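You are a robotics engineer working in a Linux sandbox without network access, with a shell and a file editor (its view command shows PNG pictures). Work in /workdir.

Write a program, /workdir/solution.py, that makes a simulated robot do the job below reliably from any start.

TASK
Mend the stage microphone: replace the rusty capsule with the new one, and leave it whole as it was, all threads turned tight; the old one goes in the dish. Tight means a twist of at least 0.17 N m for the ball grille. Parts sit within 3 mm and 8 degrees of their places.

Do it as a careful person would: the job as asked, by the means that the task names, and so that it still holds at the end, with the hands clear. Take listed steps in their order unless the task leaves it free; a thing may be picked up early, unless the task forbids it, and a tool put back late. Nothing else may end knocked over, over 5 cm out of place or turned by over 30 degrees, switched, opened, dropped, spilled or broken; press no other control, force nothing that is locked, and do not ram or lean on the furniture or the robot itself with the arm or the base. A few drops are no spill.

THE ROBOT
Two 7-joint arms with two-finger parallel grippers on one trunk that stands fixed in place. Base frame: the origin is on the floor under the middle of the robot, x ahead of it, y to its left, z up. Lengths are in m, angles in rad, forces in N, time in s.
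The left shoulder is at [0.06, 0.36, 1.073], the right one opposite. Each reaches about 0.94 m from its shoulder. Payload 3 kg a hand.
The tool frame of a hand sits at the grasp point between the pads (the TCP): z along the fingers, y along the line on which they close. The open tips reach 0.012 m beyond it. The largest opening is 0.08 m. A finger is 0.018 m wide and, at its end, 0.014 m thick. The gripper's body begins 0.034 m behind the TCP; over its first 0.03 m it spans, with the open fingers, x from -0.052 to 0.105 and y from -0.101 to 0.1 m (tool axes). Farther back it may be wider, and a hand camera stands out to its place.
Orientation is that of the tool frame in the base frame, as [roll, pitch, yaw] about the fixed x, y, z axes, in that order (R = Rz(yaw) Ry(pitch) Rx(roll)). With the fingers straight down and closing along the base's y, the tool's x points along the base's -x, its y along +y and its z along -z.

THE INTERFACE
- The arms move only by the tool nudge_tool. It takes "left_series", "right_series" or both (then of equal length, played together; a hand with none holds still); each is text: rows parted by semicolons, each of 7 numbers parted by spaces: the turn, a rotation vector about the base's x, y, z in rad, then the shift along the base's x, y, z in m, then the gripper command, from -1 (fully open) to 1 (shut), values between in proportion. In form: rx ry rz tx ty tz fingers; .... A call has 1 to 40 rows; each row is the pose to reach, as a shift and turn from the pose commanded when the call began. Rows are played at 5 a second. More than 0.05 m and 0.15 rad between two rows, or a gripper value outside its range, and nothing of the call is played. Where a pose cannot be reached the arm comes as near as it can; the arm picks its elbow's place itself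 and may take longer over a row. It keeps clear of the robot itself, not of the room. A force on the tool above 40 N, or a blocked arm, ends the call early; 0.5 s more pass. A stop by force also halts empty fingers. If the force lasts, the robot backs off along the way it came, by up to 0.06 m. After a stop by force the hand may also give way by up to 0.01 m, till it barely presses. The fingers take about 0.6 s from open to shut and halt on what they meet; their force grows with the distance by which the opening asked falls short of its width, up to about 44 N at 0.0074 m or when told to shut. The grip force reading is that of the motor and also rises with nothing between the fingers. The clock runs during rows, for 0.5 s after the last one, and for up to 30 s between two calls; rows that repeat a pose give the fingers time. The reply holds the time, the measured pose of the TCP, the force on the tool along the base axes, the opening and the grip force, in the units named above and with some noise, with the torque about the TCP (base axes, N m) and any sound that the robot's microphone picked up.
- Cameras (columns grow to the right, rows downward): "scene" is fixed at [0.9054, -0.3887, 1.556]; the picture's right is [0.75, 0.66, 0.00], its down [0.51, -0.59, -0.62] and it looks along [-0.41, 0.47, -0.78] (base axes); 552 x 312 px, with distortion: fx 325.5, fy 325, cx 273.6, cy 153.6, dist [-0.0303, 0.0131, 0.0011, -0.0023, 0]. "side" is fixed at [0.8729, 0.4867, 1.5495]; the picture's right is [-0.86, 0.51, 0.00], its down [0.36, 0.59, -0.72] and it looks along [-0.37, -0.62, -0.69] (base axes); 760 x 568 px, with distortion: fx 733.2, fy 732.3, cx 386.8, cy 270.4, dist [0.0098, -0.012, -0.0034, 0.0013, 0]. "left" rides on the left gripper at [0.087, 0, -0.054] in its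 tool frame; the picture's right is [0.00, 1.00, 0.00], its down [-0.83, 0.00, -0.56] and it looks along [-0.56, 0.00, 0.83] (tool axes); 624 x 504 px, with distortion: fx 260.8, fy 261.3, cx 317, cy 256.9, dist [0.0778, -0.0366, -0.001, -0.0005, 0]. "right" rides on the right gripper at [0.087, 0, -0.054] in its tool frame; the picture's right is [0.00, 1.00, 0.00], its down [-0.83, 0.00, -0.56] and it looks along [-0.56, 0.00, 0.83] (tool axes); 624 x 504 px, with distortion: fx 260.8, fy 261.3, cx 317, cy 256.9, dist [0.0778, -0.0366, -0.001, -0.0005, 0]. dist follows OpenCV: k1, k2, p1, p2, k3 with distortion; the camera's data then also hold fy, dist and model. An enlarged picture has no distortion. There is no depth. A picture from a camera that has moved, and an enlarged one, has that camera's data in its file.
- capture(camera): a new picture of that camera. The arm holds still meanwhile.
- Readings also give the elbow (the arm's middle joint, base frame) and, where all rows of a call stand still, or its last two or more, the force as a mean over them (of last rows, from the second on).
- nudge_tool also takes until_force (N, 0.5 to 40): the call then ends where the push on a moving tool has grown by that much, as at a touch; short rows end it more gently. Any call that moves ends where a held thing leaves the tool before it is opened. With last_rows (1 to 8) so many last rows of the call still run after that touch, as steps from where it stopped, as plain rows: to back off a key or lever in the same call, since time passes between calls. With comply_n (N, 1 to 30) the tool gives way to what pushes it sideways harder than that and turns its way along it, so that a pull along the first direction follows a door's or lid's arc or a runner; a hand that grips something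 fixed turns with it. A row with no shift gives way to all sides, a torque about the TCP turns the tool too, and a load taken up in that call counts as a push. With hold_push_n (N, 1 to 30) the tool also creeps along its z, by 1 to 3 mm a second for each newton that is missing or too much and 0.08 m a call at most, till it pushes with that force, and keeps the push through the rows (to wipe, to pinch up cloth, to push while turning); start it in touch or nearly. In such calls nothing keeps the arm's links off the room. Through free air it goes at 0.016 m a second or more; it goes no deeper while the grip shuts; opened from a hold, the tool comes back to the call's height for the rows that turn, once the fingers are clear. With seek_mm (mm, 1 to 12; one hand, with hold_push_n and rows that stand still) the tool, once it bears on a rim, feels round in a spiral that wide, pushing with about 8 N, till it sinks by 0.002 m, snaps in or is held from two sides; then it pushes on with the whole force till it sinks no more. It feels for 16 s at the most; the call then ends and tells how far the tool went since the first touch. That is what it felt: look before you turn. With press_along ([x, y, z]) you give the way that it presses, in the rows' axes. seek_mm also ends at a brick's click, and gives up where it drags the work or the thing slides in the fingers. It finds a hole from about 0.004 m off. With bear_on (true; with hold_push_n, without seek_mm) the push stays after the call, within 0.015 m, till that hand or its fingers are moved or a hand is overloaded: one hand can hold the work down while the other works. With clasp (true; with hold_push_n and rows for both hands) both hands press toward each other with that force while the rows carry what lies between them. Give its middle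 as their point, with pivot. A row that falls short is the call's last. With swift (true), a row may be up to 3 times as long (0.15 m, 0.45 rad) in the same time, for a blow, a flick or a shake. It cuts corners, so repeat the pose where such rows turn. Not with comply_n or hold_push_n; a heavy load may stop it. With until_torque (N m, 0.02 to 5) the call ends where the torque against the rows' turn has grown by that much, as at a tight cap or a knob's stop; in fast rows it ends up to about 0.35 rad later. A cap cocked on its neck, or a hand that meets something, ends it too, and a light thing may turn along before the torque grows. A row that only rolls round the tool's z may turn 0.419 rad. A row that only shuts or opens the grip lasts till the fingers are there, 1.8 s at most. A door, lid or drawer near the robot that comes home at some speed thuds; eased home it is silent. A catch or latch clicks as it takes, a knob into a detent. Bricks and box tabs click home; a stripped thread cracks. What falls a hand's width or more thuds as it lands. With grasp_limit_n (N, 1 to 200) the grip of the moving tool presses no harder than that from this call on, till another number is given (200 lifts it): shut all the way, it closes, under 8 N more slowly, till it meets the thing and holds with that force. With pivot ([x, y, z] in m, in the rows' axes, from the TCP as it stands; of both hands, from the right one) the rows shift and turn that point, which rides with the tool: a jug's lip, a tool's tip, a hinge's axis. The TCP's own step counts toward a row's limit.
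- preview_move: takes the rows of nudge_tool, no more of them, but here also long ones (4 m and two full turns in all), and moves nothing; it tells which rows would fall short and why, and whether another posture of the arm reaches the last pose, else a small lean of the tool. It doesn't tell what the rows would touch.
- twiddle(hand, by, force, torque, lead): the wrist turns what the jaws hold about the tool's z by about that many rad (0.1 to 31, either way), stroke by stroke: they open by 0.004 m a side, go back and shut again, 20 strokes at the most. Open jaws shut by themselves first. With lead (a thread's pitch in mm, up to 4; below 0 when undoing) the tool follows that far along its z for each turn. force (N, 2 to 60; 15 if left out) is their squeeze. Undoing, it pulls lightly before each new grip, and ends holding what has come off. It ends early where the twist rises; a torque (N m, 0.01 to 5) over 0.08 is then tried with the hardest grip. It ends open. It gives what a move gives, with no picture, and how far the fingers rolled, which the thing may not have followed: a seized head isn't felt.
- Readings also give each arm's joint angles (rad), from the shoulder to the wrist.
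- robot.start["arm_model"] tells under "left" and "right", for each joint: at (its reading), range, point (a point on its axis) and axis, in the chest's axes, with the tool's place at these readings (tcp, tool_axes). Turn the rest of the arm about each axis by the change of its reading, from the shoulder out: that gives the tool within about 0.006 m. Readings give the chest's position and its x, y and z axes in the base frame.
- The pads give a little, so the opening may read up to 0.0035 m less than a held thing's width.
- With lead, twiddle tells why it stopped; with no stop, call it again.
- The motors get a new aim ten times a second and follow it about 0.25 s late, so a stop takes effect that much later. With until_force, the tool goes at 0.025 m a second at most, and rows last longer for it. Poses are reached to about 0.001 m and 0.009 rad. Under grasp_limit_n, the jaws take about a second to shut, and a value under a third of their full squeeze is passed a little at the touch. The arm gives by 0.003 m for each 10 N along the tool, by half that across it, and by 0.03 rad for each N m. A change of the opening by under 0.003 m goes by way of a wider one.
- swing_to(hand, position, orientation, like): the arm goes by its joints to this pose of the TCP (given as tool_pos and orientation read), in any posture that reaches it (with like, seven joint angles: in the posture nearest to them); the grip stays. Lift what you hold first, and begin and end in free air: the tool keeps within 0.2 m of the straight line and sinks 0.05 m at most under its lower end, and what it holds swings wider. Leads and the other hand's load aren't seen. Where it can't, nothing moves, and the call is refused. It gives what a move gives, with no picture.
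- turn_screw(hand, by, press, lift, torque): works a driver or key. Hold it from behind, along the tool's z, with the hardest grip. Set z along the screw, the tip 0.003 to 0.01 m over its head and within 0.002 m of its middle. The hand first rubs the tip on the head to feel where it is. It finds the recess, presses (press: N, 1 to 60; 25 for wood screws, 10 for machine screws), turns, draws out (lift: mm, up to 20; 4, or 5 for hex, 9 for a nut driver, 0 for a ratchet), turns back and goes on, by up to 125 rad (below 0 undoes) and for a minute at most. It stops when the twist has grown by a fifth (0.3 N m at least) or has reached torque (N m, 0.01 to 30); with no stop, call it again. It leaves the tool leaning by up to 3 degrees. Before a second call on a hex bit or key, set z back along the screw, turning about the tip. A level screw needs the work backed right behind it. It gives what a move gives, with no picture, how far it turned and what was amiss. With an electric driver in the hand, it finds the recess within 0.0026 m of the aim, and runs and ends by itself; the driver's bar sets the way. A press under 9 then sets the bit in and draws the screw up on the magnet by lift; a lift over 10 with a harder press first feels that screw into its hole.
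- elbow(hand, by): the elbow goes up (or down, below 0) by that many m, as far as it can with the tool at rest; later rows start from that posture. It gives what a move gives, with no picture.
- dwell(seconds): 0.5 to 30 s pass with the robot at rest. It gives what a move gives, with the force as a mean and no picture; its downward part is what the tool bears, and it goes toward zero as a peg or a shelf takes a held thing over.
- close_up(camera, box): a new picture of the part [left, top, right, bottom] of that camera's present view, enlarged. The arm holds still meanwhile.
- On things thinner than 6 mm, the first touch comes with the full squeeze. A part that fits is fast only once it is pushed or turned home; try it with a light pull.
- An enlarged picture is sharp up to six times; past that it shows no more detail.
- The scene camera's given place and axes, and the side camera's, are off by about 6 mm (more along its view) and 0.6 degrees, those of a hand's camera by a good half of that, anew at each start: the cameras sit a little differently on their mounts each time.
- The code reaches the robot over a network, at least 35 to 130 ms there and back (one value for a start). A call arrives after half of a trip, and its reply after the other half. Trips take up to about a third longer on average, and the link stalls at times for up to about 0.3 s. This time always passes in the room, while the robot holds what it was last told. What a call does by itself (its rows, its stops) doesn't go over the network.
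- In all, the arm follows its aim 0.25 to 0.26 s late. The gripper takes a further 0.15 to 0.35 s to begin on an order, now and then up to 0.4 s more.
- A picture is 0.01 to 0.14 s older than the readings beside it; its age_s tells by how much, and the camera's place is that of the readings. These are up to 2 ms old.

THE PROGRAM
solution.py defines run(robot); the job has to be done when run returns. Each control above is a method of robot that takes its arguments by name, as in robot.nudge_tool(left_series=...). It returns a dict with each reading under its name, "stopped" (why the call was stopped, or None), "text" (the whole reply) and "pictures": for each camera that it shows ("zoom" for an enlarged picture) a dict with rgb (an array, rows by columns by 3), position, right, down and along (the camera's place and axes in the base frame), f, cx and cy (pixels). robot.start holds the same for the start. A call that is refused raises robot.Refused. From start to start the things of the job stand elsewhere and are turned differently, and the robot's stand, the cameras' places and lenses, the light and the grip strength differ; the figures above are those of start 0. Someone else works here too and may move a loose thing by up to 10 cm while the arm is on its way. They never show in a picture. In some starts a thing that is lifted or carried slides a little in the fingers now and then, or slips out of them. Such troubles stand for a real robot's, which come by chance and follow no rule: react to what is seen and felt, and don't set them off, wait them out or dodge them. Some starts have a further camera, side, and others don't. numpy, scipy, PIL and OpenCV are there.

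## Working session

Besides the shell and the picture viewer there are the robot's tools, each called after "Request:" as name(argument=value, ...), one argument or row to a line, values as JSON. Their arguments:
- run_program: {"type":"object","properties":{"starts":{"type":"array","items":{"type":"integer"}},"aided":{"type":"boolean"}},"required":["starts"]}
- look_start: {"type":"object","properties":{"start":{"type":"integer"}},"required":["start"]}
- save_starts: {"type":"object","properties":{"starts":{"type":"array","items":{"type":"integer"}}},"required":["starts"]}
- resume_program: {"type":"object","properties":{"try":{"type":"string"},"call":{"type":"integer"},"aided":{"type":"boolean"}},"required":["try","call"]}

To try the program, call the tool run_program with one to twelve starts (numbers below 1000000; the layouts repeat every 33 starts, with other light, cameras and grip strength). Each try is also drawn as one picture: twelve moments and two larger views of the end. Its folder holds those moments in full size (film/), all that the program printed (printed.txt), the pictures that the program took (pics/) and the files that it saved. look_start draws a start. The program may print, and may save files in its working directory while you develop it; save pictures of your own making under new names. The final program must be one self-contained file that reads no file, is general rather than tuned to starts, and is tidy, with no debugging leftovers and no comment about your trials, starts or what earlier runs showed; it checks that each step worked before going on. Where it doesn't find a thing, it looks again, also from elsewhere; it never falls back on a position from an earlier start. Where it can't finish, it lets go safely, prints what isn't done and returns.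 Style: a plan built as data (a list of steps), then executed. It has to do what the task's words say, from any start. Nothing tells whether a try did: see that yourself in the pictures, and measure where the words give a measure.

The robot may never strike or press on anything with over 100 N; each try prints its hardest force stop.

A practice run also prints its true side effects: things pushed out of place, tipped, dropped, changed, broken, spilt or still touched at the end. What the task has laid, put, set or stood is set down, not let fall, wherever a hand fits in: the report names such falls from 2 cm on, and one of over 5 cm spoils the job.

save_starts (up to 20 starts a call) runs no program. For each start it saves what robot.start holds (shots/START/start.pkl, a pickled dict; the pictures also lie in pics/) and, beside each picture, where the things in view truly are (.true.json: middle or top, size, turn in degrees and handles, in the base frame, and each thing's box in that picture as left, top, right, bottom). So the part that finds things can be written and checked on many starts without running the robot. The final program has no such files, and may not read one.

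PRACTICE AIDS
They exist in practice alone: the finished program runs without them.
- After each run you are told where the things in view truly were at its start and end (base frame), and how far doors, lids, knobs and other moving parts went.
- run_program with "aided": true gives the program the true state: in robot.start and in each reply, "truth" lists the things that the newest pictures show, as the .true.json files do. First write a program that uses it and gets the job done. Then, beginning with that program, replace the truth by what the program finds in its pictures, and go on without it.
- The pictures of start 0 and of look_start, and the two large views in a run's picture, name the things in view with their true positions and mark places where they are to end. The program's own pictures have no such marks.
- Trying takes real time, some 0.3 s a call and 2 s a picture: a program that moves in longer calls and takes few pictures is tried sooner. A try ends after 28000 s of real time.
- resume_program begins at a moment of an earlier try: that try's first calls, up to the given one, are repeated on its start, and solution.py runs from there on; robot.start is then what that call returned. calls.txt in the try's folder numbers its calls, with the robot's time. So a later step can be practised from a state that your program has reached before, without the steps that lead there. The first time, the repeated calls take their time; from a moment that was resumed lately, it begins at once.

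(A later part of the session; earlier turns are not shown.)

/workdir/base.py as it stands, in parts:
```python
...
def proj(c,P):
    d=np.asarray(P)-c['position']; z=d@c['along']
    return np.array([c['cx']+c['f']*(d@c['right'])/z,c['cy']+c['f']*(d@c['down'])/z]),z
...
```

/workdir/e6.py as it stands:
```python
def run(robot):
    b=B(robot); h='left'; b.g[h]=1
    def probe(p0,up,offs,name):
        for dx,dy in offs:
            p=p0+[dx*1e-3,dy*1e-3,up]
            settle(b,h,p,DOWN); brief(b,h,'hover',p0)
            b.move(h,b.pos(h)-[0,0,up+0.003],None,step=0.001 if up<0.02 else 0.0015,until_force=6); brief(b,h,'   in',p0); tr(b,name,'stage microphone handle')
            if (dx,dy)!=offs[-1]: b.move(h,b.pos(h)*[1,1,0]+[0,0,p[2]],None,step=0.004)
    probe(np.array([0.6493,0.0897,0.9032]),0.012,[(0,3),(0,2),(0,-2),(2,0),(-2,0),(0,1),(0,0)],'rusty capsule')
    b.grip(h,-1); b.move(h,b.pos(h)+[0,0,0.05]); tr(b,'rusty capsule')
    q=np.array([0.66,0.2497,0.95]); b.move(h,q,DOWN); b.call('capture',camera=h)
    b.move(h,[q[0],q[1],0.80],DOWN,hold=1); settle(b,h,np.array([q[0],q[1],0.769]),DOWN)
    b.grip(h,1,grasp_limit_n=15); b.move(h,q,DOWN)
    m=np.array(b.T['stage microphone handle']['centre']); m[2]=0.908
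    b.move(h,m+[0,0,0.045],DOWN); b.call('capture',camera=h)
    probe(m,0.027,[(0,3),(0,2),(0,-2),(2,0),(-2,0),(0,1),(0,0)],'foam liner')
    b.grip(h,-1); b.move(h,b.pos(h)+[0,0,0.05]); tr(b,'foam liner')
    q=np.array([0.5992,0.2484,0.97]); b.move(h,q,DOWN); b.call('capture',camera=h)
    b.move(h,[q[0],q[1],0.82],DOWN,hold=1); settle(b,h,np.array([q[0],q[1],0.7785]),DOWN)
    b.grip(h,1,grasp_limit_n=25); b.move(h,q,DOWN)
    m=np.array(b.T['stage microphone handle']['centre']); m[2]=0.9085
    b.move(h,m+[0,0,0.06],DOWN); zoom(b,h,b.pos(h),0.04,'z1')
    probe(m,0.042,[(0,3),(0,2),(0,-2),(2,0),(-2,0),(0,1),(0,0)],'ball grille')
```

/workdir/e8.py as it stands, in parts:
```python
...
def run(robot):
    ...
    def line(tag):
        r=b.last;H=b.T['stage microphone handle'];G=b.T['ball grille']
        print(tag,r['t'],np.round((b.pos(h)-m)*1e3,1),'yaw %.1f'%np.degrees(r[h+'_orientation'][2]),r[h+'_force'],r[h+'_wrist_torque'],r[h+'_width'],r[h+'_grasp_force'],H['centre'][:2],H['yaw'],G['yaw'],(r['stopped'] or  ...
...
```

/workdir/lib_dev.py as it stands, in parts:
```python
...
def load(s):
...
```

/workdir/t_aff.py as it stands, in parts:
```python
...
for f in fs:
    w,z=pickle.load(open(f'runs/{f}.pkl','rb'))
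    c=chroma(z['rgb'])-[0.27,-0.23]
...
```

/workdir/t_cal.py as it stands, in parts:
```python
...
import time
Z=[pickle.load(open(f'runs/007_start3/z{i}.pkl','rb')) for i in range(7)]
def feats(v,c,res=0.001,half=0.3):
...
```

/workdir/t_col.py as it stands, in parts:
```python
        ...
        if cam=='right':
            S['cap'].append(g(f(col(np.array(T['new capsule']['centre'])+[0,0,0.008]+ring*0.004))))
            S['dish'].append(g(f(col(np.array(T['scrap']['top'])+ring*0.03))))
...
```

View /workdir/v/a.png

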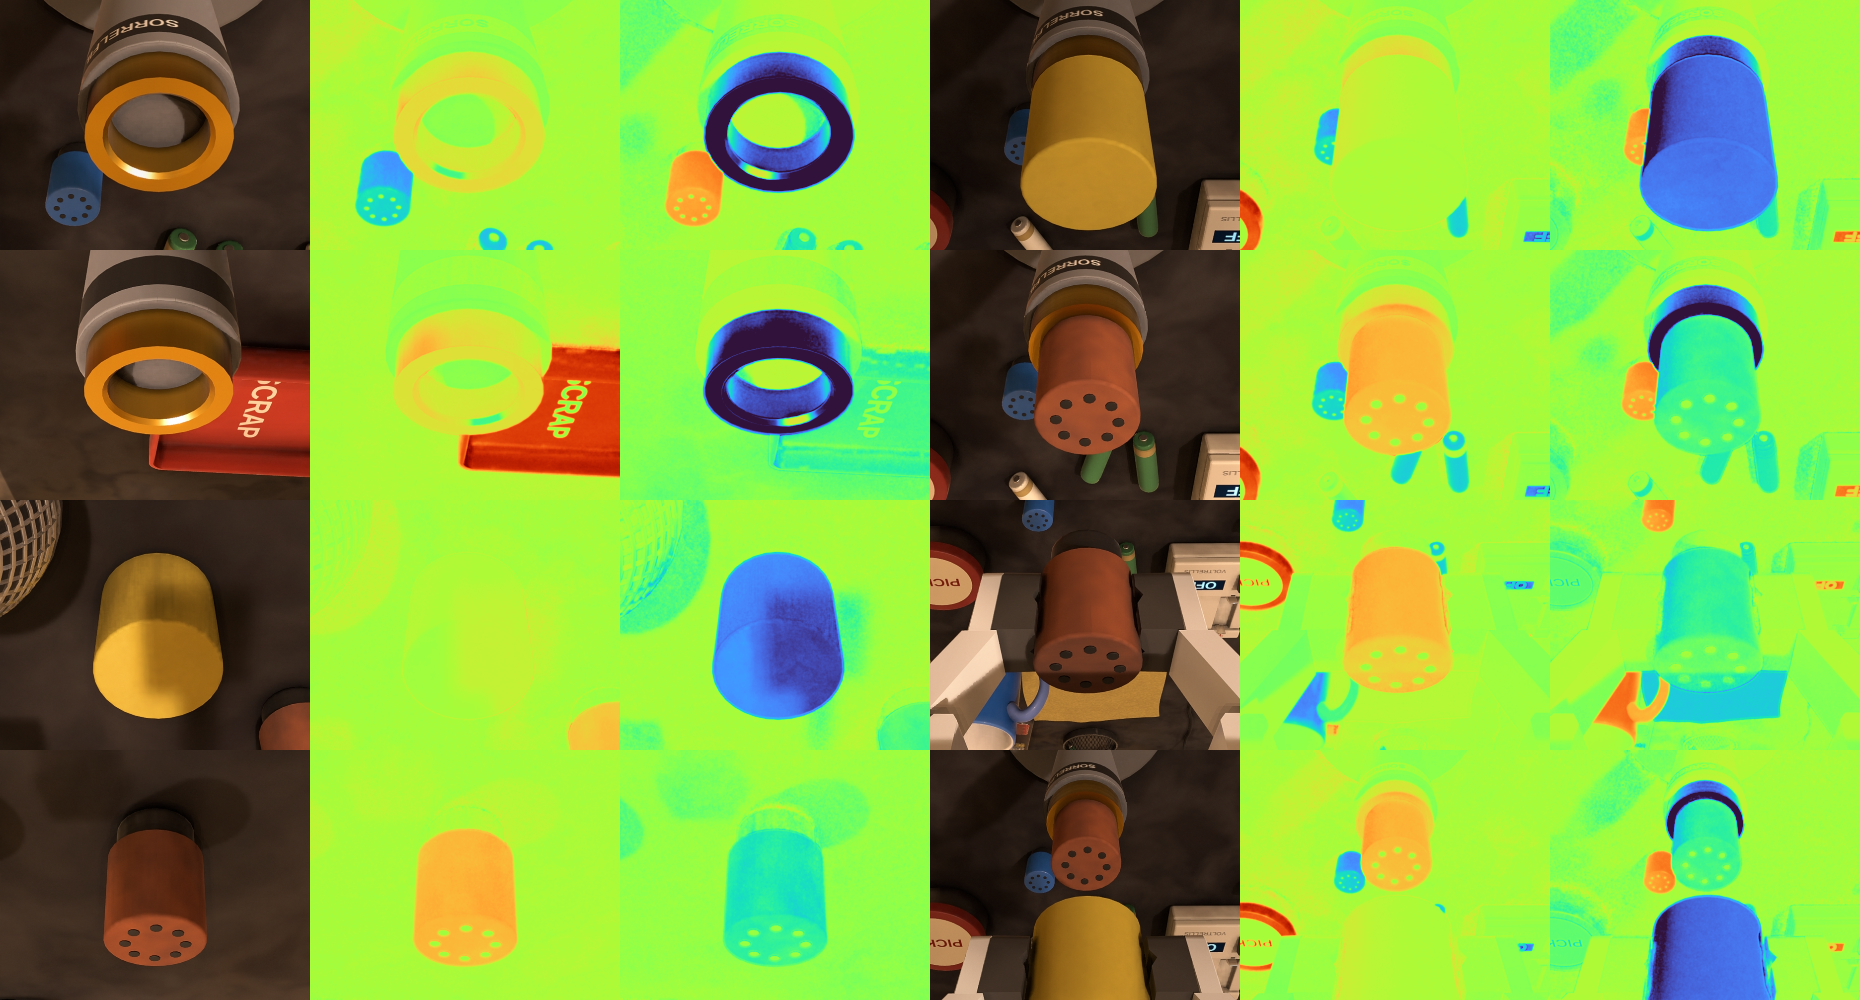

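```bash
cd /workdir && mkdir -p src && cat > src/a_geom.py <<'E'
"""Replaces the rusty capsule of a stage microphone with a new one.

The microphone stands loose on the desk. From the top it is a stack of a screwed-on ball grille, a
foam liner and the capsule, which plugs into a brass socket. All of them are round, so the hand
cameras measure each one by fitting its outline. PLAN, at the end of the file, lists the steps.
Lengths are in m, angles in rad, forces in N.
"""
from dataclasses import dataclass
from functools import cached_property
from typing import Callable, NamedTuple

import cv2
import numpy as np
from scipy import ndimage
from scipy.optimize import least_squares, minimize
from scipy.spatial import ConvexHull
from scipy.spatial.transform import Rotation


class Trouble(Exception):
    """Something did not go as it should; the step may be tried again."""


# ------------------------------------------------------------------------------------- geometry

UP = np.array([0.0, 0.0, 1.0])
FINGERS_DOWN = np.diag([-1.0, 1.0, -1.0])


def length(vector):
    return np.linalg.norm(vector, axis=-1)


def unit(vector):
    return vector / np.maximum(length(vector), 1e-12)[..., None]


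def turn(rotation_vector):
    return Rotation.from_rotvec(rotation_vector).as_matrix()


def turn_vector(matrix):
    return Rotation.from_matrix(matrix).as_rotvec()


def angle_between(a, b):
    return np.arctan2(length(np.cross(a, b)), a @ b)


def swing(a, b):
    """Rotation vector of the shortest turn from direction a to direction b."""
    return unit(np.cross(a, b)) * angle_between(a, b)


def heading(angle):
    return np.array([np.cos(angle), np.sin(angle), 0.0])


def at_height(point, z):
    return np.array([point[0], point[1], z])


def level_distance(a, b):
    return length(a[..., :2] - b[..., :2])


def frame_about(axis):
    """Axes with z along the given one and y level."""
    y = unit(np.cross(UP, axis)) if abs(axis[2]) < 0.999999 else np.array([0.0, 1.0, 0.0])
    x = unit(np.cross(y, axis))
    return np.column_stack([x, np.cross(axis, x), axis])


def circle(radius, height=0.0, count=96):
    angles = np.linspace(0, 2 * np.pi, count, endpoint=False)
    return np.column_stack([radius * np.cos(angles), radius * np.sin(angles), np.full(count, height)])


class Pose(NamedTuple):
    """Where a round part is: the middle of its lower end, and the direction to its top."""
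    foot: np.ndarray
    axis: np.ndarray = UP

    def at(self, height):
        return self.foot + height * self.axis

    def place(self, points):
        return self.foot + points @ frame_about(self.axis).T

    @property
    def tilt(self):
        return angle_between(self.axis, UP)


class Frame(NamedTuple):
    """Place and axes of a tool or a camera."""
    origin: np.ndarray
    axes: np.ndarray

    def outward(self, points):
        return self.origin + points @ self.axes.T

    def inward(self, points):
        return (points - self.origin) @ self.axes

    def shifted(self, shift):
        return Frame(self.origin + shift, self.axes)


E
cat > src/b_vision.py <<'E'
# ------------------------------------------------------------------------------------- pictures

class View:
    """A picture with its camera. `mount` corrects the camera's given place and axes, and `neutral`
    is the tint that grey things have in it."""

    def __init__(self, picture, mount, neutral, tool):
        self.picture, self.mount, self.neutral, self.tool = picture, mount, neutral, tool
        axes = np.column_stack([picture[key] for key in ("right", "down", "along")])
        given = Frame(np.asarray(picture["position"], float), turn(turn_vector(axes)))
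        self.camera = Frame(given.outward(mount[:3]), given.axes @ turn(mount[3:]))
        self.focal = np.array([picture["f"], picture.get("fy", picture["f"])])
        self.centre = np.array([picture["cx"], picture["cy"]])

    def remounted(self, change):
        return View(self.picture, self.mount + change, self.neutral, self.tool)

    def project(self, points):
        local = self.camera.inward(points)
        flat = np.clip(local[..., :2] / np.maximum(local[..., 2:], 1e-3), -9, 9)
        x, y = flat[..., 0], flat[..., 1]
        k1, k2, p1, p2, k3 = self.picture.get("dist", np.zeros(5))
        r2 = np.minimum(x * x + y * y, 2.6)
        radial = 1 + r2 * (k1 + r2 * (k2 + r2 * k3))
        bent = [x * radial + 2 * p1 * x * y + p2 * (r2 + 2 * x * x),
                y * radial + 2 * p2 * x * y + p1 * (r2 + 2 * y * y)]
        return np.stack(bent, axis=-1) * self.focal + self.centre

    def rays(self, pixels):
        """Directions through pixels of an enlarged picture, which has no distortion."""
        flat = (pixels - self.centre) / self.focal
        return unit(np.concatenate([flat, np.ones_like(flat[..., :1])], axis=-1)) @ self.camera.axes.T

    def scale(self, point):
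        """Pixels to the metre at that point."""
        return self.focal[0] / max(self.camera.inward(point)[2], 0.03)

    def read(self, image, points):
        return sample(image, self.project(points))

    @cached_property
    def log_rgb(self):
        return np.log(cv2.GaussianBlur(np.asarray(self.picture["rgb"], np.float32), (0, 0), 0.8) + 6)

    @cached_property
    def brightness(self):
        return self.log_rgb.mean(axis=2)

    @cached_property
    def tint(self):
        """Log ratios of red and of blue to green; shade hardly changes them."""
        return (self.log_rgb[..., [0, 2]] - self.log_rgb[..., [1]] - self.neutral).astype(np.float32)


def sample(image, pixels):
    """The image at an array of pixel places; zero outside of it."""
    grid = pixels.astype(np.float32).reshape(-1, pixels.shape[-2], 2)
    values = cv2.remap(np.asarray(image, np.float32), grid, None, cv2.INTER_LINEAR)
    return values.reshape(pixels.shape[:-1] + image.shape[2:])


def ramp(values, zero, one):
    return np.clip((values - zero) / (one - zero), 0, 1)


def disc(radius):
    size = 2 * max(1, round(radius)) + 1
    return cv2.getStructuringElement(cv2.MORPH_ELLIPSE, (size, size))


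def tinted(red, blue):
    """A test, from 0 to 1 for each pixel, for a tint within these two ranges."""
    def likeness(view, _scale=None):
        low, high = np.transpose([red, blue])
        return ramp(np.minimum(view.tint - low, high - view.tint).min(axis=2), -0.05, 0.05)
    return likeness


def meshed(view, scale):
    """The same for wire mesh: bright and dark side by side at every place."""
    cell = disc(0.002 * scale)
    bright = cv2.morphologyEx(view.brightness, cv2.MORPH_CLOSE, cell)
    dark = cv2.morphologyEx(view.brightness, cv2.MORPH_OPEN, cell)
    return ramp(bright - dark, 0.12, 0.45)


# ---------------------------------------------------------------------------------------- parts

@dataclass(frozen=True, eq=False)
class Part:
    name: str
    likeness: Callable      # how its pixels look
    profile: tuple          # radius and height over its foot along the body that looks like that
    seat: float             # height of its foot over the desk when it is in its place
    entry: float = 0.0      # how far over that place it first meets the microphone
    play: float = 0.0       # how far over that place it may stay when it is merely put on
    grip: float = 0.0       # height over its foot at which it is held
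    squeeze: float = 0.0

    @cached_property
    def radius(self):
        return max(radius for radius, _ in self.profile)

    @cached_property
    def height(self):
        return self.profile[-1][1]

    @cached_property
    def middle(self):
        return (self.profile[0][1] + self.height) / 2

    @cached_property
    def points(self):
        return np.vstack([circle(radius, height) for radius, height in self.profile])

    def centred(self, point, axis=UP):
        return Pose(point - self.middle * axis, axis)


def can_profile(radius, bottom, top, rounding):
    arc = np.linspace(0, np.pi / 2, 5)
    return ((radius, bottom), *zip(radius - rounding * (1 - np.cos(arc)), top - rounding * (1 - np.sin(arc))))


def ball_profile(radius, middle):
    arc = np.linspace(0, np.pi, 41)
    return tuple(zip(radius * np.sin(arc), middle - radius * np.cos(arc)))


CAPSULE = dict(profile=can_profile(0.012, 0.010, 0.033, 0.001), seat=0.130, entry=0.009, play=0.002,
               grip=0.024, squeeze=20)
NEW = Part("new capsule", tinted(red=(-9, -0.2), blue=(0.2, 9)), **CAPSULE)
RUSTY = Part("rusty capsule", tinted(red=(0.2, 0.65), blue=(-0.7, -0.03)), **CAPSULE)
LINER = Part("foam liner", tinted(red=(-0.2, 0.2), blue=(-9, -0.45)), can_profile(0.015, 0.0, 0.029, 0.001),
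             seat=0.139, entry=0.024, play=0.002, grip=0.019, squeeze=15)
GRILLE = Part("ball grille", meshed, ball_profile(0.0255, 0.0285),
              seat=0.130, entry=0.038, play=0.0055, grip=0.0285, squeeze=25)
SOCKET = Part("brass socket", tinted(red=(0.05, 0.6), blue=(-9, -0.8)), ((0.015, 0.0),), seat=0.139)


# -------------------------------------------------------------------------------- outline fitting

class Fit(NamedTuple):
    pose: Pose
    quality: float          # share of the outline that lies on an edge of the part's colour
    remount: np.ndarray


def outline(part, frame, view, count=120):
    """Points of the part, in its own axes, along its outline in the view, and the outward normals."""
    pixels = view.project(frame.outward(part.points))
    hull = ConvexHull(pixels, qhull_options="QJ").vertices
    loop = np.append(hull, hull[0])
    sides = np.diff(pixels[loop], axis=0)
    along = np.append(0, np.cumsum(length(sides)))
    spots = (np.arange(count) + 0.5) / count * along[-1]
    points = np.column_stack([np.interp(spots, along, column) for column in part.points[loop].T])
    normals = unit(sides[np.searchsorted(along, spots) - 1])[:, ::-1] * [1, -1]
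    in_tool = view.tool.inward(frame.outward(points))
    clear_of_pads = np.abs(in_tool[:, [0, 2]]).max(axis=1) > 0.012
    return points[clear_of_pads], normals[clear_of_pads]


def edges_near(view, likeness, pixels, normals, reach):
    """Along each normal, the sharpest edge at which the part's colour ends, and whether there is one."""
    steps = np.arange(-reach - 8, reach + 8, 0.25)
    lines = pixels[:, None] + steps[:, None] * normals[:, None]
    ending = -25 * ndimage.gaussian_filter1d(sample(likeness, lines), 10, axis=1, order=1)
    sharpness = length(ndimage.gaussian_filter1d(np.exp(sample(view.log_rgb, lines)), 3, axis=1, order=1))
    best = np.argmax(np.maximum(ending, 0.02) * sharpness * (np.abs(steps) <= reach), axis=1)
    each = np.arange(len(pixels))
    framed = sample(view.brightness, lines)[each, np.minimum(best + 16, len(steps) - 1)] > 1
    return lines[each, best], framed, ending[each, best] > 0.2


def fit_outline(part, views, guess, lift=0.02, tilt=0.3, calibrate=False):
    """The pose whose outline lies best on the edges in the views. `lift` and `tilt` tell how
    uncertain the guess is in height and direction; with `calibrate` the camera's mount is free too."""
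    middle, axes = guess.at(part.middle), frame_about(guess.axis)
    spread = np.array([0.03, 0.03, lift] + [tilt] * 3 + [0.5] + ([0.003] * 3 + [0.006] * 3) * calibrate)
    scales = [view.scale(middle) for view in views]
    likenesses = [part.likeness(view, scale) for view, scale in zip(views, scales)]

    def unpack(state):
        change = state * spread
        turned = turn(change[3:6]) @ axes
        frame = Frame(middle + change[:3] - part.middle * turned[:, 2], turned)
        return frame, change[6], [view.remounted(change[7:]) for view in views] if calibrate else views

    def misses(state, matches):
        frame, swell, seen = unpack(state)
        return np.concatenate([(((view.project(frame.outward(points)) - edges) * normals).sum(axis=1) + swell)
                               / max(0.7, 0.00012 * scale)
                               for view, scale, (points, normals, edges) in zip(seen, scales, matches)])

    def costs(state, matches):
        miss = misses(state, matches)
        return np.concatenate([0.5 * np.sign(miss) * np.sqrt(np.log1p(miss ** 2)), state])

    state = np.zeros(len(spread))
    for reach in (0.005, 0.003, 0.0015, 0.0008, 0.0008):
        frame, _, seen = unpack(state)
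        matches, coloured, count = [], [], 0
        for view, likeness, scale in zip(seen, likenesses, scales):
            points, normals = outline(part, frame, view)
            pixels = view.project(frame.outward(points))
            edges, framed, ends = edges_near(view, likeness, pixels, normals, max(5, reach * scale))
            matches.append((points[framed], normals[framed], edges[framed]))
            coloured.extend(ends[framed])
            count += len(points)
        state = least_squares(costs, state, args=(matches,), max_nfev=15).x
    frame = unpack(state)[0]
    hits = (np.abs(misses(state, matches)) < 2.5) & np.array(coloured, bool)
    return Fit(Pose(frame.origin, frame.axes[:, 2]), hits.sum() / max(count, 1), (state * spread)[7:])


def shift_onto_colour(part, view, guess):
    """The guess, moved level to where the picture shows a patch of the part's colour and size."""
    middle, shrink = guess.at(part.middle), 4
    scale = view.scale(middle)
    likeness = cv2.resize(part.likeness(view, scale).astype(np.float32), None,
                          fx=1 / shrink, fy=1 / shrink, interpolation=cv2.INTER_AREA)
    corners = np.clip((view.project(guess.place(part.points)) - view.project(middle)) / shrink, -150, 150)
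    border = 0.004 * scale / shrink
    half = int(np.abs(corners).max() + border + 2)
    inside = np.zeros((2 * half + 1,) * 2, np.float32)
    cv2.fillConvexPoly(inside, cv2.convexHull(np.int32(np.round(corners + half))), 1)
    around = cv2.dilate(inside, disc(border)) - inside
    if part is SOCKET:
        inside -= cv2.erode(inside, disc(border))
    match = cv2.filter2D(likeness, -1, inside / inside.sum() - 0.8 * around / around.sum(),
                         borderType=cv2.BORDER_CONSTANT)
    ray = view.rays((np.array(cv2.minMaxLoc(match)[3]) + 0.5) * shrink - 0.5)
    eye = view.camera.origin
    distance = (middle[2] - eye[2]) / ray[2] if ray[2] < -0.4 else length(middle - eye)
    return part.centred(eye + distance * ray, guess.axis)


def mesh_axis(view, pose):
    """The grille's axis, from its wires: each runs either around the axis or toward it."""
    middle, eye = pose.at(GRILLE.middle), view.camera.origin
    rows, columns = np.mgrid[:view.brightness.shape[0]:3, :view.brightness.shape[1]:3].reshape(2, -1)
    pixels = np.column_stack([columns, rows]).astype(float)
    slopes = np.stack([cv2.Scharr(view.brightness, -1, *way)[rows, columns] for way in ((1, 0), (0, 1))], -1)
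    rays = view.rays(pixels)
    off_middle = length(np.cross(rays, middle - eye))
    chosen = np.argsort(-length(slopes) * (off_middle < 0.85 * GRILLE.radius))[:1200]
    chosen = chosen[off_middle[chosen] < 0.85 * GRILLE.radius]
    rays, pixels, slopes = rays[chosen], pixels[chosen], slopes[chosen]
    depth = rays @ (middle - eye) - np.sqrt(GRILLE.radius ** 2 - off_middle[chosen] ** 2)
    normals = unit(eye + depth[:, None] * rays - middle)
    wires = unit(np.cross(normals, np.cross(rays, view.rays(pixels + unit(slopes)[:, ::-1] * [1, -1]))))
    across = np.cross(normals, wires)

    def disorder(axes):
        return -np.exp(2 * np.cos(4 * np.arctan2(axes @ across.T, axes @ wires.T))).sum(axis=-1)

    trials = np.vstack([circle(np.sin(tilt), np.cos(tilt), 72) for tilt in np.linspace(0, np.pi / 2, 19)])
    axis = unit(minimize(disorder, trials[np.argmin(disorder(trials))], method="Powell").x)
    return axis if axis[2] > 0 else -axis


E
cat > t_fit.py <<'E'
import pickle,time,sys
exec(open('src/a_geom.py').read()+open('src/b_vision.py').read())
np.set_printoptions(precision=2,suppress=True,linewidth=200)
N=np.array([0.27,-0.23])
CAM=Frame(np.array([0.087,0,-0.054]),np.column_stack([[0,1,0],[-0.8268,0,-0.5625],[-0.5625,0,0.8268]]))
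def mk(f,m=np.zeros(6),k=1):
    p=pickle.load(open(f'runs/{f}.pkl','rb'))[k]; v=View(p,np.zeros(6),N,None); A=v.camera.axes@CAM.axes.T
    return View(p,m,N,Frame(v.camera.origin-A@CAM.origin,A))
def draw(part,v,pose):
    im=np.ascontiguousarray(v.picture['rgb'][...,::-1]); fr=Frame(pose.foot,frame_about(pose.axis)); P,n=outline(part,fr,v); px=v.project(fr.outward(P))
    e,a,b=edges_near(v,part.likeness(v,v.scale(pose.foot)),px,n,6)
    for p,q,k in zip(px,e,b): cv2.circle(im,tuple(np.int32(np.round(p))),1,(0,255,0),-1); cv2.circle(im,tuple(np.int32(np.round(q))),1,(0,0,255) if k else (255,0,0),-1)
    return im
def rep(tag,f): print(tag,f.pose.foot*1e3,np.degrees(f.pose.axis[:2]),round(f.quality,2),f.remount*1e3)
if __name__=='__main__':
    fs=[f'007_start3/z{i}' for i in range(7)]
    t=time.time(); f=fit_outline(GRILLE,[mk(x) for x in fs],Pose(np.array([0.773,0.223,0.88])),calibrate=True,tilt=1e-3); rep('cal',f); print(time.time()-t)
    ims=[]
    for x in fs:
        v=mk(x,f.remount); g=fit_outline(GRILLE,[v],shift_onto_colour(GRILLE,v,Pose(np.array([0.78,0.215,0.88]))),tilt=1e-3); rep(x,g); print('    axis',np.degrees(mesh_axis(v,g.pose)[:2])); ims.append(draw(GRILLE,v,g.pose))
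    ims=ims[4:]
    for part,n,P in [(GRILLE,'grille',[0.599,0.248,0.75]),(SOCKET,'ring',[0.648,0.089,0.889]),(LINER,'liner',[0.66,0.25,0.75]),(RUSTY,'rusty',[0.718,0.25,0.75])]:
        fs=[f'012_start0/{n}{i}' for i in range(5 if part is GRILLE else 4)]
        f=fit_outline(part,[mk(x) for x in fs],Pose(np.array(P)),calibrate=True,tilt=1e-3); rep('cal '+n,f)
        if part is GRILLE: m=f.remount
        for x in fs:
            v=mk(x,m); t=time.time(); g=fit_outline(part,[v],shift_onto_colour(part,v,Pose(np.array(P)+[0.005,0.005,0])),tilt=1e-3 if part in(GRILLE,SOCKET) else 0.3); rep(x,g)
            if part is GRILLE: print('    axis',np.degrees(mesh_axis(v,g.pose)[:2]))
            if x[-1] in '02' and part is not GRILLE: ims.append(draw(part,v,g.pose))
        print(time.time()-t)
    cv2.imwrite('v/a.png',np.vstack([np.hstack([cv2.resize(i,(624,503)) for i in ims[k:k+3]]) for k in (0,3,6)]))
E
python3 t_fit.py
```

```text
cal [773.59 222.83 882.06] [-0. -0.] 0.68 [-1.12  3.35 -0.86 14.35  0.88 -4.76]
1.4757158756256104
007_start3/z0 [773.14 222.89 882.35] [0. 0.] 0.62 []
    axis [0.3  0.09]
007_start3/z1 [773.45 222.51 882.4 ] [ 0. -0.] 0.64 []
    axis [-0.3  0.2]
007_start3/z2 [773.4  222.53 882.52] [-0. -0.] 0.76 []
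    axis [-0.19  0.08]
007_start3/z3 [773.58 222.9  882.43] [-0.  0.] 0.76 []
    axis [-0.11 -0.19]
007_start3/z4 [773.21 223.22 882.29] [-0.  0.] 0.71 []
    axis [-0.31 -0.1 ]
007_start3/z5 [772.83 222.91 882.61] [0. 0.] 0.71 []
    axis [0.55 0.21]
007_start3/z6 [773.13 222.82 883.34] [-0. -0.] 0.76 []
    axis [0.13 0.01]
cal grille [599.07 247.36 749.83] [-0. -0.] 0.74 [-2.28 -0.88 -2.49  3.55  8.92  1.39]
012_start0/grille0 [597.94 247.25 751.19] [0. 0.] 0.79 []
    axis [-0.95 -0.5 ]
012_start0/grille1 [598.13 248.26 751.38] [0. 0.] 0.9 []
    axis [-1.04  0.23]
012_start0/grille2 [599.16 248.69 750.85] [-0. -0.] 0.87 []
    axis [-0.65  1.14]
012_start0/grille3 [600.27 247.88 752.46] [ 0. -0.] 0.77 []
    axis [0.18 0.56]
012_start0/grille4 [596.81 247.43 750.02] [ 0. -0.] 0.52 []
    axis [-0.52 -0.1 ]
0.15958213806152344
cal ring [647.91  88.54 888.87] [-0.02  0.01] 0.79 [-1.17 -0.85 -3.07  5.53  2.75 10.88]
012_start0/ring0 [648.52  88.46 888.47] [-0.   -0.01] 0.75 []
012_start0/ring1 [648.32  89.29 887.99] [ 0.   -0.01] 0.78 []
012_start0/ring2 [647.36  87.79 888.68] [-0.01  0.01] 0.67 []
012_start0/ring3 [646.99  88.36 887.99] [0. 0.] 0.97 []
0.04688596725463867
cal liner [660.18 249.18 750.01] [0.03 0.02] 0.98 [-0.23 -1.39 -3.5   2.88 -3.77  5.4 ]
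012_start0/liner0 [661.89 249.04 748.48] [ 0.12 -0.34] 0.9 []
012_start0/liner1 [660.99 248.24 748.9 ] [-0.   -0.36] 1.0 []
012_start0/liner2 [659.7  248.06 749.91] [-0.23  0.59] 1.0 []
012_start0/liner3 [658.53 248.11 747.28] [-0.23  0.31] 1.0 []
0.07030582427978516
cal rusty [717.96 249.59 750.75] [-0.    0.01] 1.0 [-0.73  1.05 -2.77 13.58  0.03 -0.11]
012_start0/rusty0 [717.01 249.22 751.08] [-0.43 -0.26] 1.0 []
012_start0/rusty1 [717.26 250.04 750.61] [ 0.15 -0.56] 1.0 []
012_start0/rusty2 [717.71 251.43 751.27] [-0.28  0.47] 1.0 []
012_start0/rusty3 [717.84 249.12 749.48] [-1.58  0.06] 0.99 []
0.06347203254699707
```

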